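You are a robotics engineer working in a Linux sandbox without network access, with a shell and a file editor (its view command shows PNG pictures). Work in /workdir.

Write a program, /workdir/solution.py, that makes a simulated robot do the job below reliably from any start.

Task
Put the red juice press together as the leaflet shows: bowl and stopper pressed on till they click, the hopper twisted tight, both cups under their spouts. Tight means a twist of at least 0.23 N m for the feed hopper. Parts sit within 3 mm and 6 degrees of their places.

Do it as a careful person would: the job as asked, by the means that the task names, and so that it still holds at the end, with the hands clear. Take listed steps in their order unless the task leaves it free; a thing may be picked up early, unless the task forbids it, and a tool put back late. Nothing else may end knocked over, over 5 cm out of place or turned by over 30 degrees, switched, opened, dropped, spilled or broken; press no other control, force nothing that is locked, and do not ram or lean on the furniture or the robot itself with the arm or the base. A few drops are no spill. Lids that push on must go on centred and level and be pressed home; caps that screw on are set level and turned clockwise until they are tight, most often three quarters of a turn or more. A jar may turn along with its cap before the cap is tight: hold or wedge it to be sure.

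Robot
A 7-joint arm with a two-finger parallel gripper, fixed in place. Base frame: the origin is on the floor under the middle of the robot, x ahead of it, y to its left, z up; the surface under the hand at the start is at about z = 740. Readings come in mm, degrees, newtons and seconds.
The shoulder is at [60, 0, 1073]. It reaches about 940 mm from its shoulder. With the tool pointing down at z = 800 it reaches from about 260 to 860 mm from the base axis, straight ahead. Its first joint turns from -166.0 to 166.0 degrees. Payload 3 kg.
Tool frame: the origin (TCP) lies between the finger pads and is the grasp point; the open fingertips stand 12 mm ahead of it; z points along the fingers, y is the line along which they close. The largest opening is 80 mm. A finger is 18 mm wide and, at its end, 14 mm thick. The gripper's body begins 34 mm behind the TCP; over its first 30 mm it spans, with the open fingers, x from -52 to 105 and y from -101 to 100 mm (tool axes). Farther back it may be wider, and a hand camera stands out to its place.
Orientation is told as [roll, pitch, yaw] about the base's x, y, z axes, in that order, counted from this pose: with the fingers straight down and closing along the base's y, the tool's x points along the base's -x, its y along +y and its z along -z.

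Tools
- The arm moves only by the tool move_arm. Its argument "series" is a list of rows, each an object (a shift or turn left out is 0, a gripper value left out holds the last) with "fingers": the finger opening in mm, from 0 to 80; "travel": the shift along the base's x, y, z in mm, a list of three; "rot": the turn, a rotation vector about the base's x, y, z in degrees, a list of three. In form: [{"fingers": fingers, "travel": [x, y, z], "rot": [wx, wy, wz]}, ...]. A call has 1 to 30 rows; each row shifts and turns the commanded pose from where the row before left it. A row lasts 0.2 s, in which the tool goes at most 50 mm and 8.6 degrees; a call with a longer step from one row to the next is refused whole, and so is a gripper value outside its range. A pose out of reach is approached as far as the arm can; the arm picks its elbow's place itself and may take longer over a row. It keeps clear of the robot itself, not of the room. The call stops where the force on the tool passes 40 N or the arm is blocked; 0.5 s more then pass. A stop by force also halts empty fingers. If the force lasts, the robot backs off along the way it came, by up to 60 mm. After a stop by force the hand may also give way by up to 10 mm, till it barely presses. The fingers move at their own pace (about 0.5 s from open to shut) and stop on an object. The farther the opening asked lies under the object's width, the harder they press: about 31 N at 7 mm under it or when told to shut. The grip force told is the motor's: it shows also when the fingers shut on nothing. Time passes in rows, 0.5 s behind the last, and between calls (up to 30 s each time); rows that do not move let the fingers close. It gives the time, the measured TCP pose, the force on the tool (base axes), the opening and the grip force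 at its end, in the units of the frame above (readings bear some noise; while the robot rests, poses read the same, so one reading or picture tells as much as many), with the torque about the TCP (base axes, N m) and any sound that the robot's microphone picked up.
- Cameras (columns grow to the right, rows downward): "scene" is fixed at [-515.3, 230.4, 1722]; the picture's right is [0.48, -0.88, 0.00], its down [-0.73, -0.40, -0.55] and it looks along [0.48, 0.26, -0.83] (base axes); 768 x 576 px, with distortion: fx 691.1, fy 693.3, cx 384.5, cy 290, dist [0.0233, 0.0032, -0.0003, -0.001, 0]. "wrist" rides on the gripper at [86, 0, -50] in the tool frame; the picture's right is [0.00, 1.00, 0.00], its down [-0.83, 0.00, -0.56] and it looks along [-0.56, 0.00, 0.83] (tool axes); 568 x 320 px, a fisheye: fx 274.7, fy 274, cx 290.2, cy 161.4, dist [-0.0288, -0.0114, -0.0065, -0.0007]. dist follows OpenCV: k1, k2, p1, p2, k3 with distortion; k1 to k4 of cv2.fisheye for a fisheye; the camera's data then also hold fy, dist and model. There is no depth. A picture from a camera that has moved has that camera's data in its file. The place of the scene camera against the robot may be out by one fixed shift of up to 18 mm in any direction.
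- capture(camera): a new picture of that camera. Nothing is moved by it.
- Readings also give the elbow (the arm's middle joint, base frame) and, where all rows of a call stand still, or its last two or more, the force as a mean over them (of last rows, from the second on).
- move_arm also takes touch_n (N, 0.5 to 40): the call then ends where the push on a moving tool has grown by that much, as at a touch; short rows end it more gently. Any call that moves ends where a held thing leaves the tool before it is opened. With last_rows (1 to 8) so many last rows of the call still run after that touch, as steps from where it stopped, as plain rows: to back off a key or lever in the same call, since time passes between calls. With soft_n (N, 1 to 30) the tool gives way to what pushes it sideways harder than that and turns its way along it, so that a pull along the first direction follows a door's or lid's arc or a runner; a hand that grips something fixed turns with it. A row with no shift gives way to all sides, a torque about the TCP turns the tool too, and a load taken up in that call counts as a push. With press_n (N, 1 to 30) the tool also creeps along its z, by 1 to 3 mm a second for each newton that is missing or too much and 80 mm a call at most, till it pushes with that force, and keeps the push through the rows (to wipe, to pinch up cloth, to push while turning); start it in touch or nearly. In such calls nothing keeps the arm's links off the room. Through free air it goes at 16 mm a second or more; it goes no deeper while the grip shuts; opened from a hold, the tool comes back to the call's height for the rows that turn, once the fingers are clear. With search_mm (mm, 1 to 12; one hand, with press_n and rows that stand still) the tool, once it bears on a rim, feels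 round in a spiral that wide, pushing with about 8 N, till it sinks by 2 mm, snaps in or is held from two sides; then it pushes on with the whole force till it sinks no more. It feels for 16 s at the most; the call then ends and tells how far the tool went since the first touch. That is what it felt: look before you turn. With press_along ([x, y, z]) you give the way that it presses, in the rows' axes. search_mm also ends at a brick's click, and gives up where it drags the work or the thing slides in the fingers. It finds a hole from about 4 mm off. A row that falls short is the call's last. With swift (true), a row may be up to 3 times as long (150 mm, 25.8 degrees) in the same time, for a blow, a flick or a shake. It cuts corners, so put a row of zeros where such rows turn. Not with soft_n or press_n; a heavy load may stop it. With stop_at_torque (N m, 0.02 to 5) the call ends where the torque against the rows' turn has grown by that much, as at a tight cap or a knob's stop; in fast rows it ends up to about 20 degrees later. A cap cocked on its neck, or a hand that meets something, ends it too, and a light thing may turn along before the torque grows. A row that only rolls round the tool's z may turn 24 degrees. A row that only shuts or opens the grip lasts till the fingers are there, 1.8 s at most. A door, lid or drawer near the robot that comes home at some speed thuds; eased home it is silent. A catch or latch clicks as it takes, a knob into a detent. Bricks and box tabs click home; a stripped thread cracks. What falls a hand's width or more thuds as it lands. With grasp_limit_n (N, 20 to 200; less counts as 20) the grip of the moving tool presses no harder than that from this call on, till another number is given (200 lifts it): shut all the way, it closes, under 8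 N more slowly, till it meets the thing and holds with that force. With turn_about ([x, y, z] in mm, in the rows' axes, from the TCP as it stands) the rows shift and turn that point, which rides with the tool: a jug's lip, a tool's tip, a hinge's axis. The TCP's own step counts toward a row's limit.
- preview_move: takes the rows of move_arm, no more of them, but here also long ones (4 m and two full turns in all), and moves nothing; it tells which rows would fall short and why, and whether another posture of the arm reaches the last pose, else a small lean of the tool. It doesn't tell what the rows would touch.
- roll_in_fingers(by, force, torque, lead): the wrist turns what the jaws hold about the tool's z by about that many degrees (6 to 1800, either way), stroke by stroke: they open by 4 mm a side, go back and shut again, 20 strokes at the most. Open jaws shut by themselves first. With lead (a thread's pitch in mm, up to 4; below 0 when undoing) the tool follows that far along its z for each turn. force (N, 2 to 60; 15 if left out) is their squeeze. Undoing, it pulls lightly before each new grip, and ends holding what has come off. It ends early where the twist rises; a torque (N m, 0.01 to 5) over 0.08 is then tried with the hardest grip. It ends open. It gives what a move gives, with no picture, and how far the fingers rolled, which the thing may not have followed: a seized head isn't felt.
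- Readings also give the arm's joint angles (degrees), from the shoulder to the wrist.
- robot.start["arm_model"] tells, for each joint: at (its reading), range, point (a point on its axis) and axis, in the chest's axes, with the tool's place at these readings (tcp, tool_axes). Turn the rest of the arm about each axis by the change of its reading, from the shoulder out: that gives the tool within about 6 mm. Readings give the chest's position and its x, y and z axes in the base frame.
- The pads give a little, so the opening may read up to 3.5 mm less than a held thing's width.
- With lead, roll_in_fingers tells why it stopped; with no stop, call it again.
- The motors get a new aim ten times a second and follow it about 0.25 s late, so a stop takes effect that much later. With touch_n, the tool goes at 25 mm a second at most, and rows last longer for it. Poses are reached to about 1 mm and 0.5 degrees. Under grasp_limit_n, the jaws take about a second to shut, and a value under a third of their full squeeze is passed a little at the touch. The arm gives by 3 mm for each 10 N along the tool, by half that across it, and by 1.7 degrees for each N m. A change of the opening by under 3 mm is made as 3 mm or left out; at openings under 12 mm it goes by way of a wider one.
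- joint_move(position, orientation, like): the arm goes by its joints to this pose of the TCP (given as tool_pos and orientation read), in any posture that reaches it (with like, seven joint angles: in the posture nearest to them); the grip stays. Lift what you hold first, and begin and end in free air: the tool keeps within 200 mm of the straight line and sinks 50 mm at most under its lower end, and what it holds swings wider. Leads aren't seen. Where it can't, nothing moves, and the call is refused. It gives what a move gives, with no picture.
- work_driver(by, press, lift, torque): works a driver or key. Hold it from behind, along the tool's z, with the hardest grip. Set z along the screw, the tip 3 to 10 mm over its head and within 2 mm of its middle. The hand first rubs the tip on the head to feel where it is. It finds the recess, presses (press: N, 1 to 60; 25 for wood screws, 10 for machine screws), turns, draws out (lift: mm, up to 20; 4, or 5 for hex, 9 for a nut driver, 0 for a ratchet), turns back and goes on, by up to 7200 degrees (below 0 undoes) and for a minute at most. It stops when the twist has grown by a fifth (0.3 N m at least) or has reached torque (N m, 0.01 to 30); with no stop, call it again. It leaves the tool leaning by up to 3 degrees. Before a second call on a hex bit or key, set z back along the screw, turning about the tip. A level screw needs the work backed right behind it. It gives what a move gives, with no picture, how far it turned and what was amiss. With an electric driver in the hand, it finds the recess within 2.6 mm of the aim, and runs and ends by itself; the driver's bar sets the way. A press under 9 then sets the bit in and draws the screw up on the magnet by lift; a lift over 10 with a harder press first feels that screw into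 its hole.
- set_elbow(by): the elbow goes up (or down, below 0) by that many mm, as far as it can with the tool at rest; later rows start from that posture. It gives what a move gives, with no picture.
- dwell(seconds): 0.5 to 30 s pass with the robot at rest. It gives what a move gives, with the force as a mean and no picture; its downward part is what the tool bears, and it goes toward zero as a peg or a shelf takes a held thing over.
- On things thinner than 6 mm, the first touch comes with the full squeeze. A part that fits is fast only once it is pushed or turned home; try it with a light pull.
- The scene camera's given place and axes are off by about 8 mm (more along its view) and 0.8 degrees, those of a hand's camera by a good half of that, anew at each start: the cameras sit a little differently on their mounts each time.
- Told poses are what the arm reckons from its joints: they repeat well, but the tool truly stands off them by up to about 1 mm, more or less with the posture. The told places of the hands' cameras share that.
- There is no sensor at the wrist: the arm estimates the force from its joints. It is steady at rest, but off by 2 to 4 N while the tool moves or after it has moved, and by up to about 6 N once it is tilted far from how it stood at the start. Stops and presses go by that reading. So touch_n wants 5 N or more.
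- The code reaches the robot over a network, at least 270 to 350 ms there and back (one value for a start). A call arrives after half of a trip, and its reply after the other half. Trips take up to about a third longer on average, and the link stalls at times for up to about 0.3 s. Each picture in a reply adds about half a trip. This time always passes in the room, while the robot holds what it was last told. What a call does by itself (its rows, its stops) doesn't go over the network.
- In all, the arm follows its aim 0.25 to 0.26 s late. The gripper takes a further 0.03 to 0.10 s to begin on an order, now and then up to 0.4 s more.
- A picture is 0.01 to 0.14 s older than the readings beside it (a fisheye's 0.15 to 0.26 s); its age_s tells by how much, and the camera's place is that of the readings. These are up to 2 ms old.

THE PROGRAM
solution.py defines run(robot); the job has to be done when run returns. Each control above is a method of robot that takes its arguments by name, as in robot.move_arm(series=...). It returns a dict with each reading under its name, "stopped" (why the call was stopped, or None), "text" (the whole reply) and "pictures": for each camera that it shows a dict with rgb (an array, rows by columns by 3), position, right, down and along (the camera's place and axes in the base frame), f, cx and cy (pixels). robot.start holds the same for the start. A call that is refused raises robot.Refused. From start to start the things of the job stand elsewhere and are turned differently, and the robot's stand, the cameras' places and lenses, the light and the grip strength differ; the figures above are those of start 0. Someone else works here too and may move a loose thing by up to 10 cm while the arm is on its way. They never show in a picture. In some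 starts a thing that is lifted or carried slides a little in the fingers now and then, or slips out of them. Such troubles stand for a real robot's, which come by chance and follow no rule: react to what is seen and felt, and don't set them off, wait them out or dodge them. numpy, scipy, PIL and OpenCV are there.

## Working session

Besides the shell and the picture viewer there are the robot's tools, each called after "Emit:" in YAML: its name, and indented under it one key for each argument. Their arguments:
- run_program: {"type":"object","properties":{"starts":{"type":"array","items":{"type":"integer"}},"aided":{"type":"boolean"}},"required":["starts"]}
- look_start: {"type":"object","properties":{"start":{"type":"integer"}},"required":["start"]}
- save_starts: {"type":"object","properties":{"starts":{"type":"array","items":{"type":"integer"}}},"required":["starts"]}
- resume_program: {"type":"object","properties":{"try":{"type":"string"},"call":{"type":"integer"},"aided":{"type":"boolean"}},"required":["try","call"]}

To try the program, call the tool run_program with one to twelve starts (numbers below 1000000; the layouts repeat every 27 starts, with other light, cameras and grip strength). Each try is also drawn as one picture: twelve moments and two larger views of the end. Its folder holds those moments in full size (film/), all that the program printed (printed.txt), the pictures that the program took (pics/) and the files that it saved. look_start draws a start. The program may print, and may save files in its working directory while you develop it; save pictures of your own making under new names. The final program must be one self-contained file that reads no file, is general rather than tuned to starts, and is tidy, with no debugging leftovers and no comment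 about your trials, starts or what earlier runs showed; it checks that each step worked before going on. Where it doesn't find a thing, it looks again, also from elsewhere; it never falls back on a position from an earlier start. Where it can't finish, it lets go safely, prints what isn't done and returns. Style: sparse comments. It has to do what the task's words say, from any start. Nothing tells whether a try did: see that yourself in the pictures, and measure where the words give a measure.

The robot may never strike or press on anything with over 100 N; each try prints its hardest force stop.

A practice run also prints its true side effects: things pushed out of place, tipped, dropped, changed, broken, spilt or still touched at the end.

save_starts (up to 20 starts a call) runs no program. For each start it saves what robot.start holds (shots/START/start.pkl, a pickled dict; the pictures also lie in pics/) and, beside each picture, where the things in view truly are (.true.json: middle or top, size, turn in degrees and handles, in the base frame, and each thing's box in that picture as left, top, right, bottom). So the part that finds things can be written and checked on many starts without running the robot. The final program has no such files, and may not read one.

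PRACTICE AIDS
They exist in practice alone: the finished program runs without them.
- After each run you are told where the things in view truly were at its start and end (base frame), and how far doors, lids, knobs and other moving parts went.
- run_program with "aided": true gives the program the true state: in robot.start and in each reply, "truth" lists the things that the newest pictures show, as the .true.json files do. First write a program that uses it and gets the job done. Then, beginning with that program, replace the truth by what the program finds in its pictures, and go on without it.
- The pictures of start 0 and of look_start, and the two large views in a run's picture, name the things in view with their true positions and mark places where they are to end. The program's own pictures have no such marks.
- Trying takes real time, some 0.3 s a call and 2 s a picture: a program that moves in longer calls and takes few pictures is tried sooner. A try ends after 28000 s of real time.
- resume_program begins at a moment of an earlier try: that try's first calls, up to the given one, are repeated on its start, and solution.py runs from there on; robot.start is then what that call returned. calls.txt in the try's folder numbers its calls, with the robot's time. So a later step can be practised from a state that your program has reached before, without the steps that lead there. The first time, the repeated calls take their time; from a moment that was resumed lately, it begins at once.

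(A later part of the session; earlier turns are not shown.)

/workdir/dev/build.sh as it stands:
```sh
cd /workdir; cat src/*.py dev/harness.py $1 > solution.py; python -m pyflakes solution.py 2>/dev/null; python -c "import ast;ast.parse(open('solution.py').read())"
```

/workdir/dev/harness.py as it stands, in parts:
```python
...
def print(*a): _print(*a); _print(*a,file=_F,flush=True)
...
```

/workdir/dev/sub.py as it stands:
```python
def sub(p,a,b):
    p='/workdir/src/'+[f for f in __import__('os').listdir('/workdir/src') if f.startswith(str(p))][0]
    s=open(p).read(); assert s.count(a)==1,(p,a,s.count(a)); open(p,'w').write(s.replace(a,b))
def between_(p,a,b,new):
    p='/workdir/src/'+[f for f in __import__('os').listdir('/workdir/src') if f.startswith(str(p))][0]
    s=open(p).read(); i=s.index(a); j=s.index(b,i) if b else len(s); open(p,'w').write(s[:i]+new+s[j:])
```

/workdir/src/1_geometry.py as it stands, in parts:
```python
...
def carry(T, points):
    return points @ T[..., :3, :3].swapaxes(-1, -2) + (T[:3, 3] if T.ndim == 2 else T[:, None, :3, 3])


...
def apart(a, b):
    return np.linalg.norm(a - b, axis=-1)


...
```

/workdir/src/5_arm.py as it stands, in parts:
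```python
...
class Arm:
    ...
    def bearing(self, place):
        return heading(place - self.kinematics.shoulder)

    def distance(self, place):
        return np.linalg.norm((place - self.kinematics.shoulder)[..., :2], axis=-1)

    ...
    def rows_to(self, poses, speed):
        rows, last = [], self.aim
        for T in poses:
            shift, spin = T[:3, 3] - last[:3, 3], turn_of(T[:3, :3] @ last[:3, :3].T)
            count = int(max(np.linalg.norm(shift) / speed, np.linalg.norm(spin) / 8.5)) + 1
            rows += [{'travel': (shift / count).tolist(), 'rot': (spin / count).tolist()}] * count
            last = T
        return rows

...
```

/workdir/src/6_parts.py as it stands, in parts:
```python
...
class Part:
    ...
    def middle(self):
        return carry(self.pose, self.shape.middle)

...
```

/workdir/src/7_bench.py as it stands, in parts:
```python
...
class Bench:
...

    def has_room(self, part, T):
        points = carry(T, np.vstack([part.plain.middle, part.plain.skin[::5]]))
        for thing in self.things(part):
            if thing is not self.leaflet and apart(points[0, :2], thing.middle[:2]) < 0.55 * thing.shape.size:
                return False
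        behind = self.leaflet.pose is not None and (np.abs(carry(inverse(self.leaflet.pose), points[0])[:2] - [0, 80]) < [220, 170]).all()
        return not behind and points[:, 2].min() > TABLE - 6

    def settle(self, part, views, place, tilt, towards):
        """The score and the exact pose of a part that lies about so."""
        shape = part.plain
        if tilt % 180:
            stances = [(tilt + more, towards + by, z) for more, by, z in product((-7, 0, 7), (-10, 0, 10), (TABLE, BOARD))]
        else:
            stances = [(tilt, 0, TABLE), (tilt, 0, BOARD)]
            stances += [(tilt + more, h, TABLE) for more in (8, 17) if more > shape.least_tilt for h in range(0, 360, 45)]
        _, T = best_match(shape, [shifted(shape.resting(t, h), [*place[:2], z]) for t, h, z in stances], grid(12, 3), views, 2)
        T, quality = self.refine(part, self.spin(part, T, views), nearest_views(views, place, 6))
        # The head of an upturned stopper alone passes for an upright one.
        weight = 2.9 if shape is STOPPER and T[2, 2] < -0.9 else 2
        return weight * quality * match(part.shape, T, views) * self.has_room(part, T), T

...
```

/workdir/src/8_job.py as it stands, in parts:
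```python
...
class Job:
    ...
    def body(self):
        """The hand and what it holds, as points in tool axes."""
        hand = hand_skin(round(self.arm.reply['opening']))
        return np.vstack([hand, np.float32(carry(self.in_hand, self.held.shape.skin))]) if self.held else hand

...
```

Emit:
resume_program:
  try: "058_start61"
  call: 517

```text
start 61: the program ran to its end; ended at 935 s after 5 calls; force stops 0; side effects: none; picture: runs/059_start61/film.png
truly, at the start (base frame, mm): juicer motor middle [35.0, 555.0, 804.0], turned -7.0 degrees; juice cup middle [-264.0, 353.0, 784.0], turned -86.0 degrees; pulp cup middle [371.0, 363.0, 784.0], turned -33.0 degrees; wiper cage middle [-380.0, 421.0, 782.0], turned 57.0 degrees; strainer basket middle [506.0, 457.0, 782.0], turned -2.0 degrees; auger middle [380.0, 446.0, 784.0], turned -94.0 degrees; pusher middle [253.0, 572.0, 788.0], turned -80.0 degrees; juicing bowl middle [-344.0, 628.0, 789.0], turned 19.0 degrees; feed hopper middle [473.0, 630.0, 785.0], turned 119.0 degrees; spout stopper middle [-178.0, 457.0, 759.0], turned -66.0 degrees; white draining board middle [345.0, 527.0, 744.0], turned -1.0 degrees; teal draining board middle [-275.0, 515.0, 744.0], turned 1.0 degrees
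truly, at the end (base frame, mm): juicer motor middle [35.0, 555.0, 804.0], turned -7.0 degrees; juice cup middle [-39.0, 508.0, 788.0], turned 81.0 degrees; pulp cup middle [96.0, 493.0, 788.0], turned 98.0 degrees; pusher middle [38.0, 581.0, 968.0], turned -65.0 degrees; juicing bowl middle [36.0, 570.0, 879.0], turned -8.0 degrees; spout stopper middle [-178.0, 457.0, 759.0], turned -66.0 degrees; teal draining board middle [-275.0, 515.0, 744.0], turned 1.0 degrees; juicer leaflet middle [-219.0, 836.0, 873.0], turned 0.0 degrees
time: 929.7
tool_pos: [-193.3, 449.2, 882.6]
orientation: [-0.1, 0.0, 67.9]
ft_force: [-1.3, 0.8, 0.0]
torque: [-0.02, -0.1, 0.06]
opening: 46.8
grasp_force: 0.0
joint angles: [139.3, 13.0, -19.4, 134.2, 7.6, 33.9, 46.2]
elbow: [-32.9, 116.0, 1362.7]
joints allow a turn about the tool's z of: [0.0, -270.0]
chest position: [-0.0, 0.1, 1072.9]
chest axes: [[1.0, 0.0, 0.0], [0.0, 1.0, 0.0], [0.0, 0.0, 1.0]]
stops so far: 1
stopped in row 21: the arm was blocked (arm near the robot's body); the commanded pose is now the measured one
[140.0, 13.0, -20.1, 134.2, 7.9, 33.9, 53.9] [-33.9, 115.7, 1362.9] [-0.1, 0.0, 59.9] None
[140.7, 13.1, -20.7, 134.2, 8.2, 33.9, 61.9] [-35.1, 115.9, 1363.0] [-0.1, 0.0, 51.7] None
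[137.6, 12.8, -17.8, 134.2, 6.9, 33.8, 70.9] [-30.9, 117.9, 1364.1] [-0.1, -0.1, 43.6] None
[138.3, 12.9, -18.4, 134.2, 7.2, 33.8, 78.4] [-31.9, 117.0, 1363.9] [-0.1, 0.0, 35.9] None
every row is in reach
```

```bash
cd /workdir; grep -c "near the robot" runs/*/debug.txt | grep -v ":0"; cat > solution.py <<'E'
import numpy as np
def run(robot):
    r=robot.move_arm(series=[{'travel':[0,0,25],'rot':[0,0,8]}]*6)
    d=np.array([-0.49,0.87,0]); ax=np.array([-0.87,-0.49,0])
    def go(j):
        nonlocal r
        n=int(abs(r['joint angles'][6]-j)/8)
        for k in range(0,n,30):
            r=robot.move_arm(series=[{'rot':[0,0,8*np.sign(r['joint angles'][6]-j)]}]*min(30,n-k))
            if r['stopped']: break
        return r['joint angles'][4:],(r['stopped'] or '')[:70]
    for lean in (0,-8,-8,-8,-8,-8,-8,56,8):
        for k in range(max(1,abs(lean)//8)): r=robot.move_arm(series=[{'rot':(ax*-np.sign(lean)*8).tolist()}])
        def go(j):
            nonlocal r
            from scipy.spatial.transform import Rotation as R
            z=R.from_euler('xyz',r['orientation'],degrees=True).apply([0,0,1])
            n=int(abs(r['joint angles'][6]-j)/8)
            for k in range(0,n,30):
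                r=robot.move_arm(series=[{'rot':(z*8*np.sign(r['joint angles'][6]-j)).tolist()}]*min(30,n-k))
                if r['stopped']: break
            return r['joint angles'][4:],(r['stopped'] or '')[30:70]
        print(lean,go(115),go(-205),go(-45))
E
```

```text
runs/058_start61/debug.txt:16
```

Emit:
resume_program:
  try: "058_start61"
  call: 517

```text
start 61: the program ran to its end; ended at 1111 s after 50 calls; force stops 0; side effects: none; picture: runs/060_start61/film.png
truly, at the start (base frame, mm): juicer motor middle [35.0, 555.0, 804.0], turned -7.0 degrees; juice cup middle [-264.0, 353.0, 784.0], turned -86.0 degrees; pulp cup middle [371.0, 363.0, 784.0], turned -33.0 degrees; wiper cage middle [-380.0, 421.0, 782.0], turned 57.0 degrees; strainer basket middle [506.0, 457.0, 782.0], turned -2.0 degrees; auger middle [380.0, 446.0, 784.0], turned -94.0 degrees; pusher middle [253.0, 572.0, 788.0], turned -80.0 degrees; juicing bowl middle [-344.0, 628.0, 789.0], turned 19.0 degrees; feed hopper middle [473.0, 630.0, 785.0], turned 119.0 degrees; spout stopper middle [-178.0, 457.0, 759.0], turned -66.0 degrees; white draining board middle [345.0, 527.0, 744.0], turned -1.0 degrees; teal draining board middle [-275.0, 515.0, 744.0], turned 1.0 degrees
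truly, at the end (base frame, mm): juicer motor middle [35.0, 555.0, 804.0], turned -7.0 degrees; juice cup middle [-39.0, 508.0, 788.0], turned 81.0 degrees; pulp cup middle [96.0, 493.0, 788.0], turned 98.0 degrees; pusher middle [38.0, 581.0, 968.0], turned -65.0 degrees; juicing bowl middle [36.0, 570.0, 879.0], turned -8.0 degrees; feed hopper middle [38.0, 582.0, 949.0], turned 117.0 degrees; spout stopper middle [-178.0, 457.0, 759.0], turned -66.0 degrees; teal draining board middle [-275.0, 515.0, 744.0], turned 1.0 degrees; juicer leaflet middle [-219.0, 836.0, 873.0], turned 0.0 degrees
0 ([-2.0, 54.8, 109.1], '') ([-1.7, 55.1, -48.2], " blocked (arm near the robot's body); th") ([-1.7, 55.1, -48.2], " blocked (arm near the robot's body); th")
-8 ([-0.5, 65.9, 111.1], '') ([-0.8, 65.8, -200.8], '') ([-0.7, 65.7, -48.6], '')
-8 ([-2.0, 75.5, 112.2], '') ([-2.4, 75.3, -199.5], '') ([-1.9, 75.2, -47.8], '')
-8 ([-0.9, 85.1, 111.3], '') ([-5.4, 85.4, -197.3], '') ([-2.8, 85.2, -47.2], '')
-8 ([-0.7, 94.4, 110.9], '') ([-8.1, 95.2, -195.0], '') ([-4.7, 94.8, -53.9], '')
-8 ([0.6, 104.2, 109.5], '') ([-11.6, 105.5, -191.9], '') ([-4.7, 104.3, -53.8], '')
-8 ([2.4, 113.5, 106.8], '') ([-13.4, 115.3, -181.2], '') ([-5.6, 114.3, -52.7], '')
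56 ([-12.9, 43.5, 104.0], '') ([-56.5, 64.7, -170.9], '') ([-33.1, 49.7, -65.3], '')
8 ([-17.8, 32.8, 91.5], '') ([-63.0, 56.3, -175.6], '') ([-39.9, 39.5, -61.1], '')
```

```bash
cd /workdir; cat > solution.py <<'E'
import numpy as np
def run(robot):
    def show(t,r): print(t,r['joint angles'],r['elbow'],r['orientation'][2],(r['stopped'] or '')[8:70],[k for k in r if 'reach' in k or 'near' in k])
    for step in (8,4,2,8):
        r=robot.move_arm(series=[{'rot':[0,0,-step]}]*(40//step)); show(step,r)
        back=67.9-r['orientation'][2]
        r=robot.move_arm(series=[{'rot':[0,0,back/10]}]*10); show('back',r)
    for by in (-30,30,100):
        try:
            r=robot.set_elbow(by=by); show(f'elbow {by}',r)
        except robot.Refused as e: print(e)
        r=robot.move_arm(series=[{'rot':[0,0,-8]}]*5); show(8,r)
        back=67.9-r['orientation'][2]
        r=robot.move_arm(series=[{'rot':[0,0,back/10]}]*10); show('back',r)
E
```

```text
(no output)
```

Emit:
resume_program:
  try: "058_start61"
  call: 517

```text
start 61: the program ran to its end; ended at 973 s after 17 calls; force stops 0; side effects: none; picture: runs/061_start61/film.png
truly, at the start (base frame, mm): juicer motor middle [35.0, 555.0, 804.0], turned -7.0 degrees; juice cup middle [-264.0, 353.0, 784.0], turned -86.0 degrees; pulp cup middle [371.0, 363.0, 784.0], turned -33.0 degrees; wiper cage middle [-380.0, 421.0, 782.0], turned 57.0 degrees; strainer basket middle [506.0, 457.0, 782.0], turned -2.0 degrees; auger middle [380.0, 446.0, 784.0], turned -94.0 degrees; pusher middle [253.0, 572.0, 788.0], turned -80.0 degrees; juicing bowl middle [-344.0, 628.0, 789.0], turned 19.0 degrees; feed hopper middle [473.0, 630.0, 785.0], turned 119.0 degrees; spout stopper middle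 [-178.0, 457.0, 759.0], turned -66.0 degrees; white draining board middle [345.0, 527.0, 744.0], turned -1.0 degrees; teal draining board middle [-275.0, 515.0, 744.0], turned 1.0 degrees
truly, at the end (base frame, mm): juicer motor middle [35.0, 555.0, 804.0], turned -7.0 degrees; juice cup middle [-39.0, 508.0, 788.0], turned 81.0 degrees; pulp cup middle [96.0, 493.0, 788.0], turned 98.0 degrees; pusher middle [38.0, 581.0, 968.0], turned -65.0 degrees; juicing bowl middle [36.0, 570.0, 879.0], turned -8.0 degrees; spout stopper middle [-178.0, 457.0, 759.0], turned -66.0 degrees; teal draining board middle [-275.0, 515.0, 744.0], turned 1.0 degrees; juicer leaflet middle [-219.0, 836.0, 873.0], turned 0.0 degrees
8 [140.2, 13.0, -20.2, 134.2, 8.0, 33.9, 61.6] [-33.9, 115.7, 1362.9] 52.2 in row 4: the arm was blocked (arm near the robot's body); the []
back [137.3, 12.8, -17.5, 134.3, 6.7, 33.8, 46.9] [-31.1, 117.9, 1364.0] 67.7  []
4 [136.5, 12.8, -16.5, 134.2, 6.1, 33.9, 87.4] [-31.1, 117.9, 1364.0] 27.8  []
back [129.5, 12.4, -9.8, 134.3, 3.3, 33.6, 49.1] [-23.1, 121.9, 1364.1] 68.2  []
2 [135.8, 12.7, -15.9, 134.3, 6.2, 33.8, 87.2] [-30.0, 119.0, 1363.9] 27.8  []
back [128.9, 12.4, -9.2, 134.2, 3.3, 33.7, 48.9] [-22.0, 123.1, 1364.0] 68.2  []
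8 [135.6, 12.7, -15.8, 134.2, 6.1, 33.9, 87.3] [-29.1, 119.0, 1363.9] 27.8  []
back [128.7, 12.4, -9.1, 134.2, 3.2, 33.7, 49.2] [-22.1, 123.0, 1364.0] 68.0  []
elbow -30 [57.2, 26.1, 61.0, 132.2, -36.7, 40.5, 76.9] [94.0, 186.0, 1338.9] 68.1  []
8 [64.4, 21.2, 53.7, 132.9, -28.3, 37.9, 111.0] [69.0, 172.8, 1350.0] 28.2  []
back [58.4, 25.1, 59.7, 132.4, -34.9, 40.0, 75.8] [89.2, 183.1, 1342.3] 68.0  []
elbow 30 [73.4, 17.6, 44.9, 133.5, -21.4, 35.9, 66.7] [46.9, 160.9, 1357.0] 67.9  []
8 [80.2, 15.8, 38.2, 133.7, -16.9, 35.2, 103.7] [35.0, 155.0, 1358.9] 27.6  []
back [73.6, 17.5, 44.7, 133.5, -21.3, 35.9, 66.3] [47.2, 161.0, 1357.0] 68.2  []
elbow 100 [93.6, 13.5, 25.1, 134.1, -10.3, 34.0, 58.6] [15.8, 143.9, 1363.2] 68.1  ['out of reach, approached as far as the arm can']
8 [98.4, 13.1, 20.5, 134.2, -8.2, 34.0, 97.0] [9.9, 141.0, 1363.0] 28.1  []
back [92.3, 13.7, 26.5, 134.1, -11.0, 34.2, 59.1] [17.0, 144.9, 1363.1] 68.2  []
```

```bash
cd /workdir; python - <<'E'
exec(open('/workdir/dev/sub.py').read())
sub(5,'''            count = int(max(np.linalg.norm(shift) / speed, np.linalg.norm(spin) / 8.5)) + 1
''','''            # Far round to the side, the elbow needs time to keep clear of the robot's body.
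            slower = 2 if abs(self.bearing(T[:3, 3])) > 105 else 1
            count = int(slower * max(np.linalg.norm(shift) / speed, np.linalg.norm(spin) / 8.5)) + 1
''')
E
grep -n -m1 "locate stopper" runs/042_start98/debug.txt | cut -c1-20; awk '/locate stopper/{f=1} f' runs/042_start98/debug.txt | sed -E 's/ +/ /g; s/\[ /[/g' | grep -vE "check motor|aim|neighbour|on press| motor" | cut -c1-175 | head -70
```

```text
167:  [431 p100 736s
 [431 p100 736s c96] locate stopper <[667.9 -377.5 761.5] [-0. -0. 0.] err[-0.1 -0.5 -0.5] tilt 180/180> 0.80
 [431 p100 736s c99] plan 12.50 0.00 130.00 <[670.9 -370. 755.7] [68.7 -46.6 18.2]> <[148.7 -651.9 768. ] [30. 14. -24.2]>
 [436 p101 749s c99] before grasp stopper <[667.5 -377.7 761.5] [-0. -0. 0.] err[-0.5 -0.7 -0.5] tilt 180/180> 0.56 0.41 [-0.41 -0.21 0.03]
 [436 p101 749s c99] grasp stopper <[667.8 -377.6 761.5] [-0. -0. 0.] err[-0.2 -0.6 -0.5] tilt 180/180>
 [438 p101 753s c99] gripped 37.90 [-1. 1.3 -1.3]
stopper: the grasp did not take
 [450 p104 767s c101] locate stopper <[667.8 -377.5 761.5] [-0. -0. -0.] err[-0.2 -0.5 -0.5] tilt 180/180> 0.78
 [450 p104 767s c104] plan 12.50 0.00 130.00 <[669.9 -369.7 755.8] [75.1 -48.3 12.9]> <[148.7 -651.9 768. ] [30. 14. -24.2]>
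 [456 p105 785s c104] before grasp stopper <[667.3 -377.9 761.6] [-0. -0. -0.] err[-0.7 -0.9 -0.4] tilt 180/180> 0.62 0.40 [-0.49 -0.36 0.02]
 [456 p105 785s c104] grasp stopper <[667.6 -377.5 761.6] [-0. -0. -0.] err[-0.4 -0.5 -0.4] tilt 180/180>
 [458 p105 789s c104] gripped 37.90 [-1.5 3.2 -0.5]
stopper: the grasp did not take
 [470 p108 804s c107] locate stopper <[667.7 -377.5 761.4] [-0. 0. 0.] err[-0.3 -0.5 -0.6] tilt 180/180> 0.81
 [470 p108 804s c110] plan 12.50 0.00 150.00 <[669.4 -372.5 758. ] [-108.8 -28.4 9.7]> <[260.7 -480.9 765.7] [-120. 41.6 -24. ]>
 [475 p109 817s c110] before grasp stopper <[667.4 -378.4 761.1] [-0. 0. 0.] err[-0.6 -1.4 -0.9] tilt 180/180> 0.53 0.34 [-0.26 -0.94 -0.33]
 [475 p109 817s c110] grasp stopper <[667.7 -377.5 761.4] [-0. 0. 0.] err[-0.3 -0.5 -0.6] tilt 180/180>
 [479 p109 824s c110] gripped 16.80 [-1.1 4.1 -3. ]
 [480 p110 824s c110] as seen stopper <[667.3 -377.4 762.7] [0.3 -0.3 0. ] err[0.3 -0.4 -1.3] tilt 180/180> 0.37 [-1.21 0.04 -0.68]
 ELBOW [-64.7, 32.0, -15.4, 104.7, 36.4, 87.4, 22.9] 485
 [487 p111 840s c110] inspect stopper <[258.5 -485.1 788.3] [-11.1 67.5 -38.7] err[-0.1 0.2 -4. ] tilt 102/101> 0.33 0.51 [0.47 0.4 -3.62]
 [489 p111 845s c110] lowered -3.77 [-1.6 -1.8 2.5] True
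 [501 p114 860s c113] locate stopper <[256.4 -488.2 755.8] [120.2 77.9 -44.6] err[-0.2 -0.6 -1.2] tilt 90/90> 0.41
 [501 p114 860s c114] plan 19 0.00 90.00 <[265.8 -471.7 761.8] [-119.8 -0.2 0.1]> <[259.9 -482.3 763.4] [60. 0. 0.]>
 [506 p115 875s c114] before grasp stopper <[256.3 -488.5 755.8] [120.2 77.9 -44.6] err[-0.2 -1. -1.2] tilt 90/90> 0.69 0.37 [-0.02 -0.36 -0.02]
 [506 p115 875s c114] grasp stopper <[256.3 -488.3 756. ] [120.1 77.6 -44.7] err[-0.2 -0.7 -1. ] tilt 90/90>
 [510 p115 882s c114] gripped 16.80 [-2.7 1.6 0. ]
 [511 p116 882s c114] as seen stopper <[256.9 -488. 756.5] [120. 77.7 -44.8] err[0.4 -0.5 -0.6] tilt 90/90> 0.65 [0.02 0.23 -0.05]
 [517 p117 896s c115] inspect stopper <[270.1 -465.9 787.9] [-59.9 -77.8 45. ] err[-0.4 -0.5 -1.2] tilt 90/90> 0.65 0.65 [-0.07 0.08 0.19]
 [519 p117 901s c115] lowered -1.16 [-2.6 1. 0.9] True
 [531 p120 914s c117] locate stopper <[268.8 -466.8 756.2] [120. -77. 44.4] err[-0.7 -1.4 -1. ] tilt 91/90> 0.38
 [531 p120 914s c118] plan 12.50 0.00 40.00 <[258.5 -484.8 762.5] [-120. 44.3 -25.5]> <[261. -480.4 769.6] [60. 29.7 -17.2]>
 [536 p121 925s c118] before grasp stopper <[269.4 -466.1 756. ] [120. -77. 44.4] err[-0.1 -0.6 -1.2] tilt 91/90> 0.57 0.31 [0.54 0.78 -0.19]
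 [536 p121 925s c118] grasp stopper <[269. -466.6 756.8] [120. -74.8 43.2] err[-0.4 -1.1 -0.9] tilt 94/90>
 [540 p121 932s c118] gripped 16.80 [-2.6 -3. 5.7]
 [541 p122 932s c118] as seen stopper <[269.2 -466.9 756.4] [119.8 -74.7 44. ] err[-0.3 -0.4 -1.2] tilt 93/90> 0.47 [-0.13 0.07 1.2 ]
 SLIDE stopper 545 [-211.1 -40.3 -30. ] tilt 111 z 760.0
 HEARD thud 545
 STOP stopped in row 3: the held thing left the tool; the commanded pose is now the measured one 545
stopper: it slipped out of the fingers
 [559 p126 956s c122] search stopper <[212.2 -624.1 739.9] [0. -0. -0.] err[-1.8 -3.1 -6.1] tilt 0/90> 0.42
 ELBOW [-52.5, 29.2, -26.5, 112.5, 18.6, 42.4, -44.0] 565
 ELBOW [-55.5, 31.8, -19.3, 106.2, 14.4, 44.1, 83.7] 569
 [570 p129 976s c125] locate stopper <[217.3 -611.4 755.5] [84. -30. 0.5] err[-0.4 -0.8 -1.3] tilt 89/90> 0.35
 [570 p129 976s c126] plan 12.50 0.00 60.00 <[211.4 -628. 764.9] [70.6 27.5 -9.7]> <[260.1 -482. 768.1] [-120. 42.2 -24.3]>
 [576 p130 993s c126] before grasp stopper <[217.4 -609.7 755.6] [84. -30. 0.5] err[-0.3 0.9 -1.2] tilt 89/90> 0.71 0.27 [0.07 1.68 0.07]
 [576 p130 993s c126] grasp stopper <[217.4 -611.3 755.9] [83.4 -30.7 -0.3] err[-0.4 -0.6 -0.9] tilt 89/90>
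 [580 p130 1000s c126] gripped 16.80 [-1. -0.6 1.6]
 [581 p131 1000s c126] as seen stopper <[216.8 -611.5 756.1] [83.6 -30.7 -0.1] err[-1. -0.8 -0.7] tilt 89/90> 0.67 [-0.66 0.13 -0.11]
 [587 p132 1015s c126] inspect stopper <[262.6 -477.9 767.7] [7.3 15.7 168.9] err[-1.3 -0.9 -9.5] tilt 12/11> 0.34 0.45 [0.12 0.28 -10.1 ]
 [589 p132 1020s c126] lowered -9.35 [-1.8 -3.3 2.9] True
 [601 p135 1036s c129] locate stopper <[262.7 -477.8 747. ] [0. -0. -0.] err[-0.3 -0.8 -1. ] tilt 0/0> 0.66
 [601 p135 1036s c131] plan 19 0.00 15.00 <[262.6 -478.7 769.4] [83.8 14.9 -1.6]> <[537.4 -382.9 877.7] [166.3 3.6 14.6]>
 [606 p136 1046s c132] before grasp stopper <[262.7 -477.6 746.8] [0. -0. -0.] err[-0.3 -0.6 -1.2] tilt 0/0> 0.67 0.37 [0. 0.25 -0.25]
 [606 p136 1046s c132] grasp stopper <[262.6 -477.8 747. ] [-0. 0. -0.] err[-0.4 -0.8 -1. ] tilt 0/0>
 [610 p136 1053s c132] gripped 16.80 [-3.1 -0.3 2. ]
 [611 p137 1053s c132] as seen stopper <[262.2 -476.7 746.9] [0.1 0.2 -0.2] err[-0.8 0.3 -1.1] tilt 0/0> 0.55 [-0.98 0.23 0.14]
 SLIDE stopper 615 [40.7 18.8 248.4] tilt 0 z 756.0
 HEARD thud, thud 615
 STOP stopped in row 9: the held thing left the tool; the commanded pose is now the measured one 615
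stopper: it slipped out of the fingers
 [631 p141 1081s c136] search stopper <[393.1 -448.3 739.7] [-0. 0. 0.] err[0.1 -1.3 -0.3] tilt 0/0> 0.00
 ELBOW [-33.9, 34.3, 25.9, 79.5, -14.8, 69.8, -171.9] 644
 [663 p151 1133s c148] search stopper <[392.8 -448.2 739.3] [0. 0. -0.] err[-0.2 -1.2 -0.7] tilt 0/0> 0.00
stopper: it was not found
 [677 p155 1160s c151] search stopper <[392.8 -447.7 739.3] [-0. 0. -0.] err[-0.2 -0.7 -0.7] tilt 0/0> 0.00
 [708 p165 1210s c163] search stopper <[392.9 -448. 739.3] [-0. 0. 0.] err[-0.1 -1. -0.7] tilt 0/0> 0.00
stopper: it was not found
 ELBOW [-40.2, 19.1, -31.2, 112.2, 26.7, 59.4, -124.4] 714
 [723 p169 1239s c167] search stopper <[392.7 -447.8 739.4] [-0. 0. 0.] err[-0.3 -0.8 -0.6] tilt 0/0> 0.00
 [754 p179 1290s c179] search stopper <[392.9 -448.2 739.3] [-0. 0. 0.] err[-0.1 -1.2 -0.7] tilt 0/0> 0.00
```

```bash
cd /workdir; python - <<'E'
exec(open('/workdir/dev/sub.py').read())
between_(7,'    def has_room','    def settle','''    def plausible(self, part, T):
        """How far a match there is believed: not at all inside another thing, behind the leaflet or under the table."""
        points = carry(T, np.vstack([part.plain.middle, part.plain.skin[::5]]))
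        for other in self.parts:
            if other is not part and other.pose is not None and apart(points[0], other.middle) < 0.55 * other.shape.size:
                return 0.0
        behind = self.leaflet.pose is not None and (np.abs(carry(inverse(self.leaflet.pose), points[0])[:2] - [0, 80]) < [220, 170]).all()
        if behind or points[:, 2].min() < TABLE - 6 or MOTOR.distance(carry(inverse(self.motor.pose), points)).min() < -4:
            return 0.0
        return 0.6 if apart(points[0, :2], self.motor.middle[:2]) < 100 else 1.0

''')
sub(7,'self.has_room(part, T)','self.plausible(part, T)')
E
sh dev/build.sh
```

```text
(no output)
```

Emit:
run_program:
  starts: [120,122,123,124,126,127]
  aided: true

```text
start 120: the program ran to its end; ended at 1358 s after 764 calls; force stops 1, the hardest at 40 N; side effects: none; picture: runs/062_start120/film.png
truly, at the start (base frame, mm): juicer motor middle [537.0, 553.0, 804.0], turned -43.0 degrees; juice cup middle [222.0, 543.0, 784.0], turned 143.0 degrees; pulp cup middle [597.0, 259.0, 784.0], turned -140.0 degrees; wiper cage middle [189.0, 718.0, 782.0], turned -45.0 degrees; strainer basket middle [699.0, 164.0, 785.0], turned -140.0 degrees; auger middle [589.0, 376.0, 784.0], turned -133.0 degrees; pusher middle [674.0, 450.0, 788.0], turned 137.0 degrees; juicing bowl middle [333.0, 809.0, 789.0], turned -6.0 degrees; feed hopper middle [830.0, 368.0, 785.0], turned 163.0 degrees; spout stopper middle [75.0, 788.0, 751.0], turned -6.0 degrees; white draining board middle [692.0, 304.0, 744.0], turned -46.0 degrees
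truly, at the end (base frame, mm): juicer motor middle [537.0, 553.0, 804.0], turned -43.0 degrees; juice cup middle [449.0, 560.0, 788.0], turned -125.0 degrees; pulp cup middle [549.0, 467.0, 788.0], turned 93.0 degrees; pusher middle [555.0, 574.0, 968.0], turned -147.0 degrees; juicing bowl middle [547.0, 565.0, 879.0], turned -46.0 degrees; feed hopper middle [555.0, 573.0, 949.0], turned -169.0 degrees; spout stopper middle [475.0, 567.0, 868.0], turned -177.0 degrees; teal draining board middle [277.0, 707.0, 744.0], turned -45.0 degrees; juicer leaflet middle [585.0, 916.0, 873.0], turned -54.0 degrees
auger: it slipped out of the fingers
pusher: it has moved
stopper: it does not go in
The juice press is assembled.

start 122: the program ran to its end; ended at 865 s after 506 calls; force stops 0; side effects: none; picture: runs/062_start122/film.png
truly, at the start (base frame, mm): juicer motor middle [462.0, 499.0, 804.0], turned -138.0 degrees; juice cup middle [237.0, 506.0, 784.0], turned 102.0 degrees; pulp cup middle [474.0, 246.0, 784.0], turned -141.0 degrees; wiper cage middle [143.0, 653.0, 782.0], turned -180.0 degrees; strainer basket middle [622.0, 192.0, 785.0], turned 164.0 degrees; auger middle [550.0, 348.0, 784.0], turned 46.0 degrees; pusher middle [654.0, 395.0, 788.0], turned -42.0 degrees; juicing bowl middle [247.0, 808.0, 789.0], turned -56.0 degrees; feed hopper middle [804.0, 273.0, 785.0], turned 58.0 degrees; spout stopper middle [319.0, 677.0, 759.0], turned 42.0 degrees; white draining board middle [652.0, 274.0, 744.0], turned -42.0 degrees
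truly, at the end (base frame, mm): juicer motor middle [462.0, 499.0, 804.0], turned -138.0 degrees; juice cup middle [475.0, 586.0, 788.0], turned -151.0 degrees; pulp cup middle [374.0, 494.0, 788.0], turned -43.0 degrees; pusher middle [481.0, 479.0, 968.0], turned -36.0 degrees; juicing bowl middle [472.0, 488.0, 879.0], turned -137.0 degrees; feed hopper middle [480.0, 479.0, 949.0], turned 173.0 degrees; spout stopper middle [476.0, 559.0, 868.0], turned -162.0 degrees; teal draining board middle [237.0, 691.0, 744.0], turned -42.0 degrees
The juice press is assembled.

start 123: the program ran to its end; ended at 775 s after 444 calls; force stops 0; side effects: none; picture: runs/062_start123/film.png
truly, at the start (base frame, mm): juicer motor middle [320.0, 550.0, 804.0], turned -46.0 degrees; juice cup middle [-18.0, 649.0, 784.0], turned 39.0 degrees; pulp cup middle [535.0, 461.0, 784.0], turned 44.0 degrees; wiper cage middle [-65.0, 778.0, 782.0], turned -125.0 degrees; strainer basket middle [540.0, 133.0, 782.0], turned -139.0 degrees; auger middle [477.0, 228.0, 784.0], turned -13.0 degrees; pusher middle [491.0, 398.0, 788.0], turned 39.0 degrees; juicing bowl middle [182.0, 772.0, 789.0], turned 17.0 degrees; feed hopper middle [615.0, 259.0, 785.0], turned 43.0 degrees; spout stopper middle [40.0, 612.0, 759.0], turned -28.0 degrees; white draining board middle [481.0, 304.0, 744.0], turned -45.0 degrees
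truly, at the end (base frame, mm): juicer motor middle [320.0, 550.0, 804.0], turned -46.0 degrees; juice cup middle [233.0, 561.0, 788.0], turned -144.0 degrees; pulp cup middle [326.0, 462.0, 788.0], turned 82.0 degrees; pusher middle [339.0, 569.0, 968.0], turned -49.0 degrees; juicing bowl middle [331.0, 560.0, 879.0], turned -46.0 degrees; feed hopper middle [339.0, 569.0, 949.0], turned -154.0 degrees; spout stopper middle [259.0, 563.0, 868.0], turned 92.0 degrees; juicer leaflet middle [364.0, 926.0, 873.0], turned -53.0 degrees; teal draining board middle [45.0, 747.0, 744.0], turned -54.0 degrees
The juice press is assembled.

start 124: the program ran to its end; ended at 8018 s after 3939 calls; force stops 0; side effects: none; picture: runs/062_start124/film.png
truly, at the start (base frame, mm): juicer motor middle [405.0, 442.0, 804.0], turned -46.0 degrees; juice cup middle [124.0, 428.0, 781.0], turned -79.0 degrees; pulp cup middle [405.0, 134.0, 781.0], turned -15.0 degrees; wiper cage middle [70.0, 617.0, 782.0], turned -131.0 degrees; strainer basket middle [620.0, 98.0, 785.0], turned 172.0 degrees; auger middle [493.0, 264.0, 784.0], turned -113.0 degrees; pusher middle [620.0, 313.0, 788.0], turned 88.0 degrees; juicing bowl middle [208.0, 754.0, 789.0], turned -151.0 degrees; feed hopper middle [788.0, 233.0, 783.0], turned 149.0 degrees; spout stopper middle [317.0, 618.0, 759.0], turned -149.0 degrees; white draining board middle [598.0, 205.0, 744.0], turned -45.0 degrees
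truly, at the end (base frame, mm): juicer motor middle [356.0, 415.0, 804.0], turned -43.0 degrees; juice cup middle [269.0, 422.0, 788.0], turned -33.0 degrees; pulp cup middle [368.0, 328.0, 788.0], turned -88.0 degrees; wiper cage middle [70.0, 617.0, 782.0], turned -131.0 degrees; strainer basket middle [620.0, 98.0, 785.0], turned 172.0 degrees; auger middle [493.0, 264.0, 784.0], turned -113.0 degrees; pusher middle [620.0, 313.0, 788.0], turned 88.0 degrees; juicing bowl middle [208.0, 754.0, 789.0], turned -151.0 degrees; feed hopper middle [788.0, 233.0, 783.0], turned 149.0 degrees; spout stopper middle [317.0, 618.0, 759.0], turned -149.0 degrees; teal draining board middle [183.0, 634.0, 744.0], turned -45.0 degrees; juicer leaflet middle [491.0, 803.0, 873.0], turned -41.0 degrees
juice cup: something is in the way
juice cup: it slipped out of the fingers
bowl: it was not found
bowl: it was not found
bowl: it was not found
bowl: it was not found
bowl: it was not found
bowl: it was not found
bowl: it was not found
bowl: it was not found
bowl: it was not found
bowl: it was not found
bowl: it was not found
bowl: it was not found
bowl: it was not found
bowl: it was not found
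bowl: it was not found
bowl: it was not found
bowl: it was not found
Not done: bowl, wiper cage, strainer, auger, hopper, pusher, stopper

start 126: the program ran to its end; ended at 814 s after 472 calls; force stops 0; side effects: none; picture: runs/062_start126/film.png
truly, at the start (base frame, mm): juicer motor middle [404.0, 503.0, 804.0], turned 24.0 degrees; juice cup middle [58.0, 626.0, 784.0], turned 69.0 degrees; pulp cup middle [538.0, 160.0, 782.0], turned 78.0 degrees; wiper cage middle [64.0, 784.0, 782.0], turned 150.0 degrees; strainer basket middle [684.0, 277.0, 785.0], turned 169.0 degrees; auger middle [610.0, 361.0, 784.0], turned -131.0 degrees; pusher middle [669.0, 434.0, 788.0], turned -101.0 degrees; juicing bowl middle [286.0, 769.0, 789.0], turned 147.0 degrees; feed hopper middle [818.0, 349.0, 785.0], turned -50.0 degrees; spout stopper middle [157.0, 737.0, 759.0], turned -97.0 degrees; teal draining board middle [189.0, 717.0, 744.0], turned -42.0 degrees
truly, at the end (base frame, mm): juicer motor middle [404.0, 503.0, 804.0], turned 24.0 degrees; juice cup middle [365.0, 425.0, 788.0], turned -47.0 degrees; pulp cup middle [488.0, 481.0, 788.0], turned -35.0 degrees; pusher middle [393.0, 527.0, 968.0], turned -137.0 degrees; juicing bowl middle [398.0, 517.0, 879.0], turned 25.0 degrees; feed hopper middle [393.0, 527.0, 949.0], turned -29.0 degrees; spout stopper middle [372.0, 450.0, 868.0], turned -132.0 degrees; white draining board middle [671.0, 286.0, 744.0], turned -44.0 degrees
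The juice press is assembled.

start 127: the program ran to its end; ended at 805 s after 480 calls; force stops 0; side effects: none; picture: runs/062_start127/film.png
truly, at the start (base frame, mm): juicer motor middle [426.0, 535.0, 804.0], turned -37.0 degrees; juice cup middle [69.0, 563.0, 784.0], turned 127.0 degrees; pulp cup middle [377.0, 235.0, 782.0], turned 7.0 degrees; wiper cage middle [4.0, 736.0, 781.0], turned -67.0 degrees; strainer basket middle [619.0, 185.0, 785.0], turned 121.0 degrees; auger middle [519.0, 347.0, 784.0], turned 88.0 degrees; pusher middle [622.0, 423.0, 788.0], turned 95.0 degrees; juicing bowl middle [257.0, 692.0, 789.0], turned 137.0 degrees; feed hopper middle [724.0, 278.0, 785.0], turned 44.0 degrees; spout stopper middle [170.0, 643.0, 759.0], turned -13.0 degrees; white draining board middle [587.0, 279.0, 744.0], turned -46.0 degrees
truly, at the end (base frame, mm): juicer motor middle [426.0, 535.0, 804.0], turned -37.0 degrees; juice cup middle [338.0, 532.0, 788.0], turned -77.0 degrees; pulp cup middle [447.0, 450.0, 788.0], turned -88.0 degrees; pusher middle [442.0, 556.0, 968.0], turned 36.0 degrees; juicing bowl middle [435.0, 547.0, 879.0], turned -37.0 degrees; feed hopper middle [442.0, 557.0, 949.0], turned 56.0 degrees; spout stopper middle [364.0, 538.0, 868.0], turned -13.0 degrees; white draining board middle [587.0, 279.0, 744.0], turned -46.0 degrees; juicer leaflet middle [454.0, 857.0, 873.0], turned -49.0 degrees
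The juice press is assembled.
```

```bash
cd /workdir; sed -E 's/ +/ /g; s/\[ /[/g' runs/062_start124/debug.txt | grep -vE "aim|on press" | cut -c1-185 | head -75
```

```text
 [10 p4 11s c2] motor <[426.7 457.8 738.5] [-0. -0. -45.2] err[2.6 -3.2 -1.5] tilt 0/0 yaw 0.8> 0.52 0.24
 [28 p10 36s c6] leaflet <[487. 808.9 738.5] [0. 0. -44.7]> 0.11
 [43 p15 59s c9] calibrated <[424. 461.5 738.7] [-0. -0. -45.6] err[48.7 27.6 -1.3] tilt 0/0 yaw -2.6> 0.42 [2.88 2.6 -1.75 0.36 0.26 0.56]
 [43 p15 59s c11] survey juice cup <[128.8 434.3 744.7] [9.7 -9. 0. ] err[-0.8 0.2 -1.2] tilt 13/14> 0.22
 [43 p15 59s c13] survey bowl <[213.1 744.2 747.4] [-0. -0. -150.7] err[-0.3 -0.2 -0.6] tilt 0/0 yaw 0.3> 0.11
 [43 p15 59s c14] survey strainer <[619.1 100. 746.9] [-0. 0. 0.] err[-0.9 2. -1.1] tilt 0/0> 0.41
 [43 p15 59s c16] survey auger <[491.7 265.2 747. ] [0. -0. -140.6] err[-1.3 1.2 -1. ] tilt 0/0> 0.22
 [43 p15 59s c17] survey hopper <[784.7 234.2 742.8] [-0.6 6.2 0. ] err[0.7 1.6 -3.4] tilt 6/6> 0.35
 [43 p15 59s c17] survey stopper <[316.4 618.2 747.2] [-0. 0. -0.] err[-0.6 0.2 -0.8] tilt 0/0> 0.72
 [43 p15 59s c18] survey pulp cup <[410.9 140.7 743.8] [10.2 -10. 0. ] err[-0.3 0.4 -2.3] tilt 14/14> 0.33
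 [43 p15 59s c19] survey wiper cage <[70.1 616.8 747.3] [0. 0. 0.] err[0.1 -0.2 -0.7] tilt 0/0> 0.37
 [43 p15 59s c19] survey pusher <[618.8 314.3 747.3] [-0. 0. -0.] err[-1.2 1.3 -0.7] tilt 0/0> 0.29
 [52 p18 86s c23] locate juice cup <[128. 434.4 744.1] [9.7 -8.7 0. ] err[-1.4 0.3 -1.9] tilt 13/14> 0.23
 [52 p18 86s c23] plan 49 0.00 10.00 <[120.6 426.1 791.8] [122.1 1.2 -14.1]> <[317.8 452.7 799.7] [164.4 -2.7 -9.6]>
 [57 p19 98s c24] before grasp juice cup <[128.8 434.4 744.3] [9.7 -8.7 0. ] err[-0.6 0.3 -1.6] tilt 13/14> 0.43 0.18 [0.76 0.03 0.25]
 [57 p19 98s c24] grasp juice cup <[128.5 434.8 744.2] [10. -8.8 0.1] err[-1. 0.6 -1.8] tilt 13/14>
 [61 p19 105s c24] gripped 55.80 [0.6 -0.4 0.6]
 [62 p20 105s c24] as seen juice cup <[128.3 433.8 745.6] [10.2 -8.6 -0.1] err[-0. -0.5 -0.4] tilt 13/14> 0.41 [0.92 0.07 -0.47]
juice cup: something is in the way
 [72 p21 127s c24] inspect juice cup <[178.5 496.5 778.3] [-0.2 0.1 -123.4] err[-0.4 0.5 -0.7] tilt 0/1> 0.45 0.49 [-0.3 -0.22 -0.14]
 [74 p21 132s c24] lowered -0.15 [2.1 -1.4 2.4] True
 [86 p24 148s c25] check motor <[425.7 459.1 738.9] [-0. -0. -44.7] err[50.7 24.9 -1.1] tilt 0/0 yaw -1.7> 0.09
 [95 p27 165s c26] check motor <[373.7 435.1 738.7] [-0. 0. -43.3] err[-0.8 0.4 -1.3] tilt 0/0 yaw -0.3> 0.68
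 [104 p30 180s c29] locate juice cup <[178. 496.3 747.1] [0. -0. -0.] err[-1. 0.3 -0.9] tilt 0/0> 0.35
 [104 p30 180s c30] plan 57 0.00 0.00 <[178. 496.3 804.1] [106.2 0. -0. ]> <[268. 422. 807.7] [166.7 -0. 0. ]>
 [109 p31 191s c30] before grasp juice cup <[177.9 495.4 747.2] [0. 0. -0.] err[-1.1 -0.6 -0.8] tilt 0/0> 0.62 0.29 [-0.12 -0.87 0.1 ]
 [109 p31 191s c30] grasp juice cup <[177.9 496. 746.9] [0. 0. -0.] err[-1.1 -0. -1.1] tilt 0/0>
 [113 p31 199s c30] gripped 56.10 [0.1 0. 1.7]
 [114 p32 199s c30] as seen juice cup <[178. 495.5 746.7] [-0.1 -0.3 -0. ] err[-0.2 -0.5 -1.3] tilt 0/0> 0.46 [0.65 0.25 0.3 ]
 SLIDE juice cup 118 [-87.4 -6.6 131.6] tilt 88 z 775.0
 HEARD thud 118
 STOP stopped in row 6: the held thing left the tool; the commanded pose is now the measured one 118
juice cup: it slipped out of the fingers
 [129 p35 226s c32] check motor <[373.8 435.3 738.5] [-0. 0. -43.3] err[-0.7 0.7 -1.5] tilt 0/0 yaw -0.3> 0.65
 [129 p35 226s c32] verify juice cup <[262.9 426.5 762.6] [-4.5 -8.7 -43.1] err[86.9 -65.9 23.1] tilt 10/88> 0.03 False
 [141 p39 243s c36] search juice cup <[200.4 476.5 771. ] [-53.2 -68.7 3.3] err[-0.8 0.4 -2. ] tilt 87/88> 0.21
 [150 p42 260s c38] locate juice cup <[200.8 476.5 771.5] [-47.2 -73.3 -4.1] err[-0.6 0.3 -1.8] tilt 87/88> 0.20
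 [150 p42 260s c39] plan 57 0.00 60.00 <[154.3 509.4 774.2] [144.7 -15.7 -22.2]> <[121.7 425.5 808.2] [-120. -44.6 25.7]>
 [155 p43 272s c39] before grasp juice cup <[200.8 476.4 771.5] [-47.2 -73.3 -4.1] err[-0.6 0.2 -1.7] tilt 87/88> 0.29 0.17 [0. -0.12 0.03]
 [155 p43 272s c39] grasp juice cup <[200.7 476.4 771.3] [-47.2 -73.2 -4.1] err[-0.6 0.2 -1.8] tilt 87/88>
 [159 p43 279s c39] gripped 56.40 [0. -0.7 1. ]
 [160 p44 279s c39] as seen juice cup <[200.5 475.2 772. ] [-47.3 -73.1 -4.5] err[-2.7 -0.8 -1.1] tilt 87/88> 0.10 [0.29 0.36 0.18]
 [166 p45 292s c39] inspect juice cup <[126.9 432.6 782. ] [2.4 -9.5 89.8] err[1.1 -1.1 -0.4] tilt 9/10> 0.17 0.21 [-2.46 -4.2 -4.03]
 SLIDE juice cup 168 [-1.1 1.5 -1.8] tilt 9 z 784.0
 [168 p45 297s c39] lowered -4.52 [0.3 -1.1 1.9] True
 [180 p48 315s c43] locate juice cup <[121.8 435.7 743.6] [8.7 -7.8 0.1] err[-1. 0.3 -1.1] tilt 12/12> 0.22
 [180 p48 315s c43] plan 49 0.00 10.00 <[115.2 428.3 791.6] [136.8 1.8 -15.2]> <[268.1 422.3 799.5] [166.7 -2.3 -9.7]>
 [185 p49 327s c43] before grasp juice cup <[122.6 435.5 743.9] [8.7 -7.8 0.1] err[-0.3 0.1 -0.8] tilt 12/12> 0.49 0.19 [0.74 -0.18 0.29]
 [185 p49 327s c44] grasp juice cup <[122.8 435.8 743.8] [8.8 -8.4 0. ] err[-0.4 0.3 -1. ] tilt 12/12>
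 [189 p49 335s c44] gripped 55.50 [1.2 -0.3 -0.7]
 [190 p50 335s c44] as seen juice cup <[123.1 435.4 744.7] [9. -8.3 -0.3] err[-0.1 -0.2 -0.1] tilt 12/12> 0.43 [0.75 0.17 -0.37]
 [196 p51 346s c44] inspect juice cup <[268.4 422.7 782.4] [0.1 0.2 29. ] err[-0.4 0.6 -0.6] tilt 0/0> 0.49 0.49 [0.22 -0. 0.09]
 [196 p51 346s c44] motor <[373.4 435. 738.9] [-0. 0. -43.2] err[-1.1 0.3 -1.1] tilt 0/0 yaw -0.2> 0.74 [-0.35 -0.36 0.4 ]
 [198 p51 351s c44] lowered 5.29 [0.3 0.1 0.3] True
 [199 p51 352s c44] lowered 0.09 [0.3 0.4 2.8] True
 [199 p51 352s c44] inserted juice cup <[268.5 422.5 750.6] [0.1 0.2 29. ] err[-0.3 0.5 -1.4] tilt 0/0> 0.09
 [211 p54 371s c45] check motor <[373.9 435.2 738.4] [-0. 0. -43.3] err[-0.6 0.6 -1.6] tilt 0/0 yaw -0.3> 0.58
 [211 p54 371s c45] verify juice cup <[267.8 422.7 750.7] [-0.4 0.4 -43.3] err[-0.8 0.8 -1.3] tilt 1/0> 0.16 True
 [220 p57 386s c47] locate pulp cup <[410.9 140.4 744.4] [10. -10.1 -0. ] err[-0.4 0.2 -1.7] tilt 14/14> 0.19
 [220 p57 386s c48] plan 49 0.00 20.00 <[402.4 132. 791.9] [-164.1 4.7 9.3]> <[367.1 328.9 799.4] [121.7 17. 10.5]>
 [225 p58 396s c48] before grasp pulp cup <[411.1 140.6 744.7] [10. -10.1 -0. ] err[-0.2 0.4 -1.4] tilt 14/14> 0.64 0.11 [0.18 0.15 0.34]
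 [225 p58 396s c48] grasp pulp cup <[410.9 140.4 744.5] [9.9 -10.1 -0. ] err[-0.4 0.2 -1.6] tilt 14/14>
 [229 p58 403s c48] gripped 55.20 [1.6 0.1 1. ]
 [230 p59 403s c48] as seen pulp cup <[410.6 140.1 745.4] [10. -9.7 0.2] err[-0.5 -0.1 -0.7] tilt 14/14> 0.62 [0.47 0.27 -0.7 ]
 [236 p60 415s c48] inspect pulp cup <[367.4 327.2 783.1] [-0.9 -2.4 -73.2] err[-0.4 1.5 0.1] tilt 2/0> 0.58 0.86 [1.14 -1.89 0.93]
 [236 p60 415s c48] motor <[373.8 435.5 738.5] [-0. -0. -43.3] err[-0.7 0.8 -1.5] tilt 0/0 yaw -0.3> 0.54 [-0.08 0.23 0.03]
 [238 p60 420s c48] lowered 2.02 [3. 1.3 1.2] True
 [238 p60 420s c48] inserted pulp cup <[367.6 329.3 752.5] [-0.2 0.1 -73. ] err[-0.3 1.4 -0.5] tilt 0/2> 2.02
 short: row 4, 5 (row 4: joint 1 at its end (1 is at the shoulder); short by 14.0 mm and 9.0 degrees; another posture of the arm reaches the last pose)
 short: row 4, 5 (row 4: joint 1 at its end (1 is at the shoulder); short by 15.0 mm and 9.0 degrees; another posture of the arm reaches the last pose)
 short: row 4, 5 (row 4: joint 1 at its end (1 is at the shoulder); short by 13.0 mm and 9.0 degrees; another posture of the arm reaches the last pose)
 [250 p62 435s c49] check motor <[373.9 435.4 738.7] [-0. 0. -43.4] err[-0.7 0.8 -1.3] tilt 0/0 yaw -0.4> 0.53
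 [250 p62 435s c49] verify pulp cup <[367. 329. 750.4] [0.1 -0. -43.4] err[-1. 1. -1.6] tilt 0/0> 0.18 True
 short: row 2, 3, 4, 5 (row 2: joint 1, 7 at its end (1 is at the shoulder); short by 42.0 mm and 16.0 degrees; another posture of the arm reaches the last po
 short: row 2, 3, 4, 5 (row 2: joint 1, 7 at its end (1 is at the shoulder); short by 41.0 mm and 16.0 degrees; another posture of the arm reaches the last po
```

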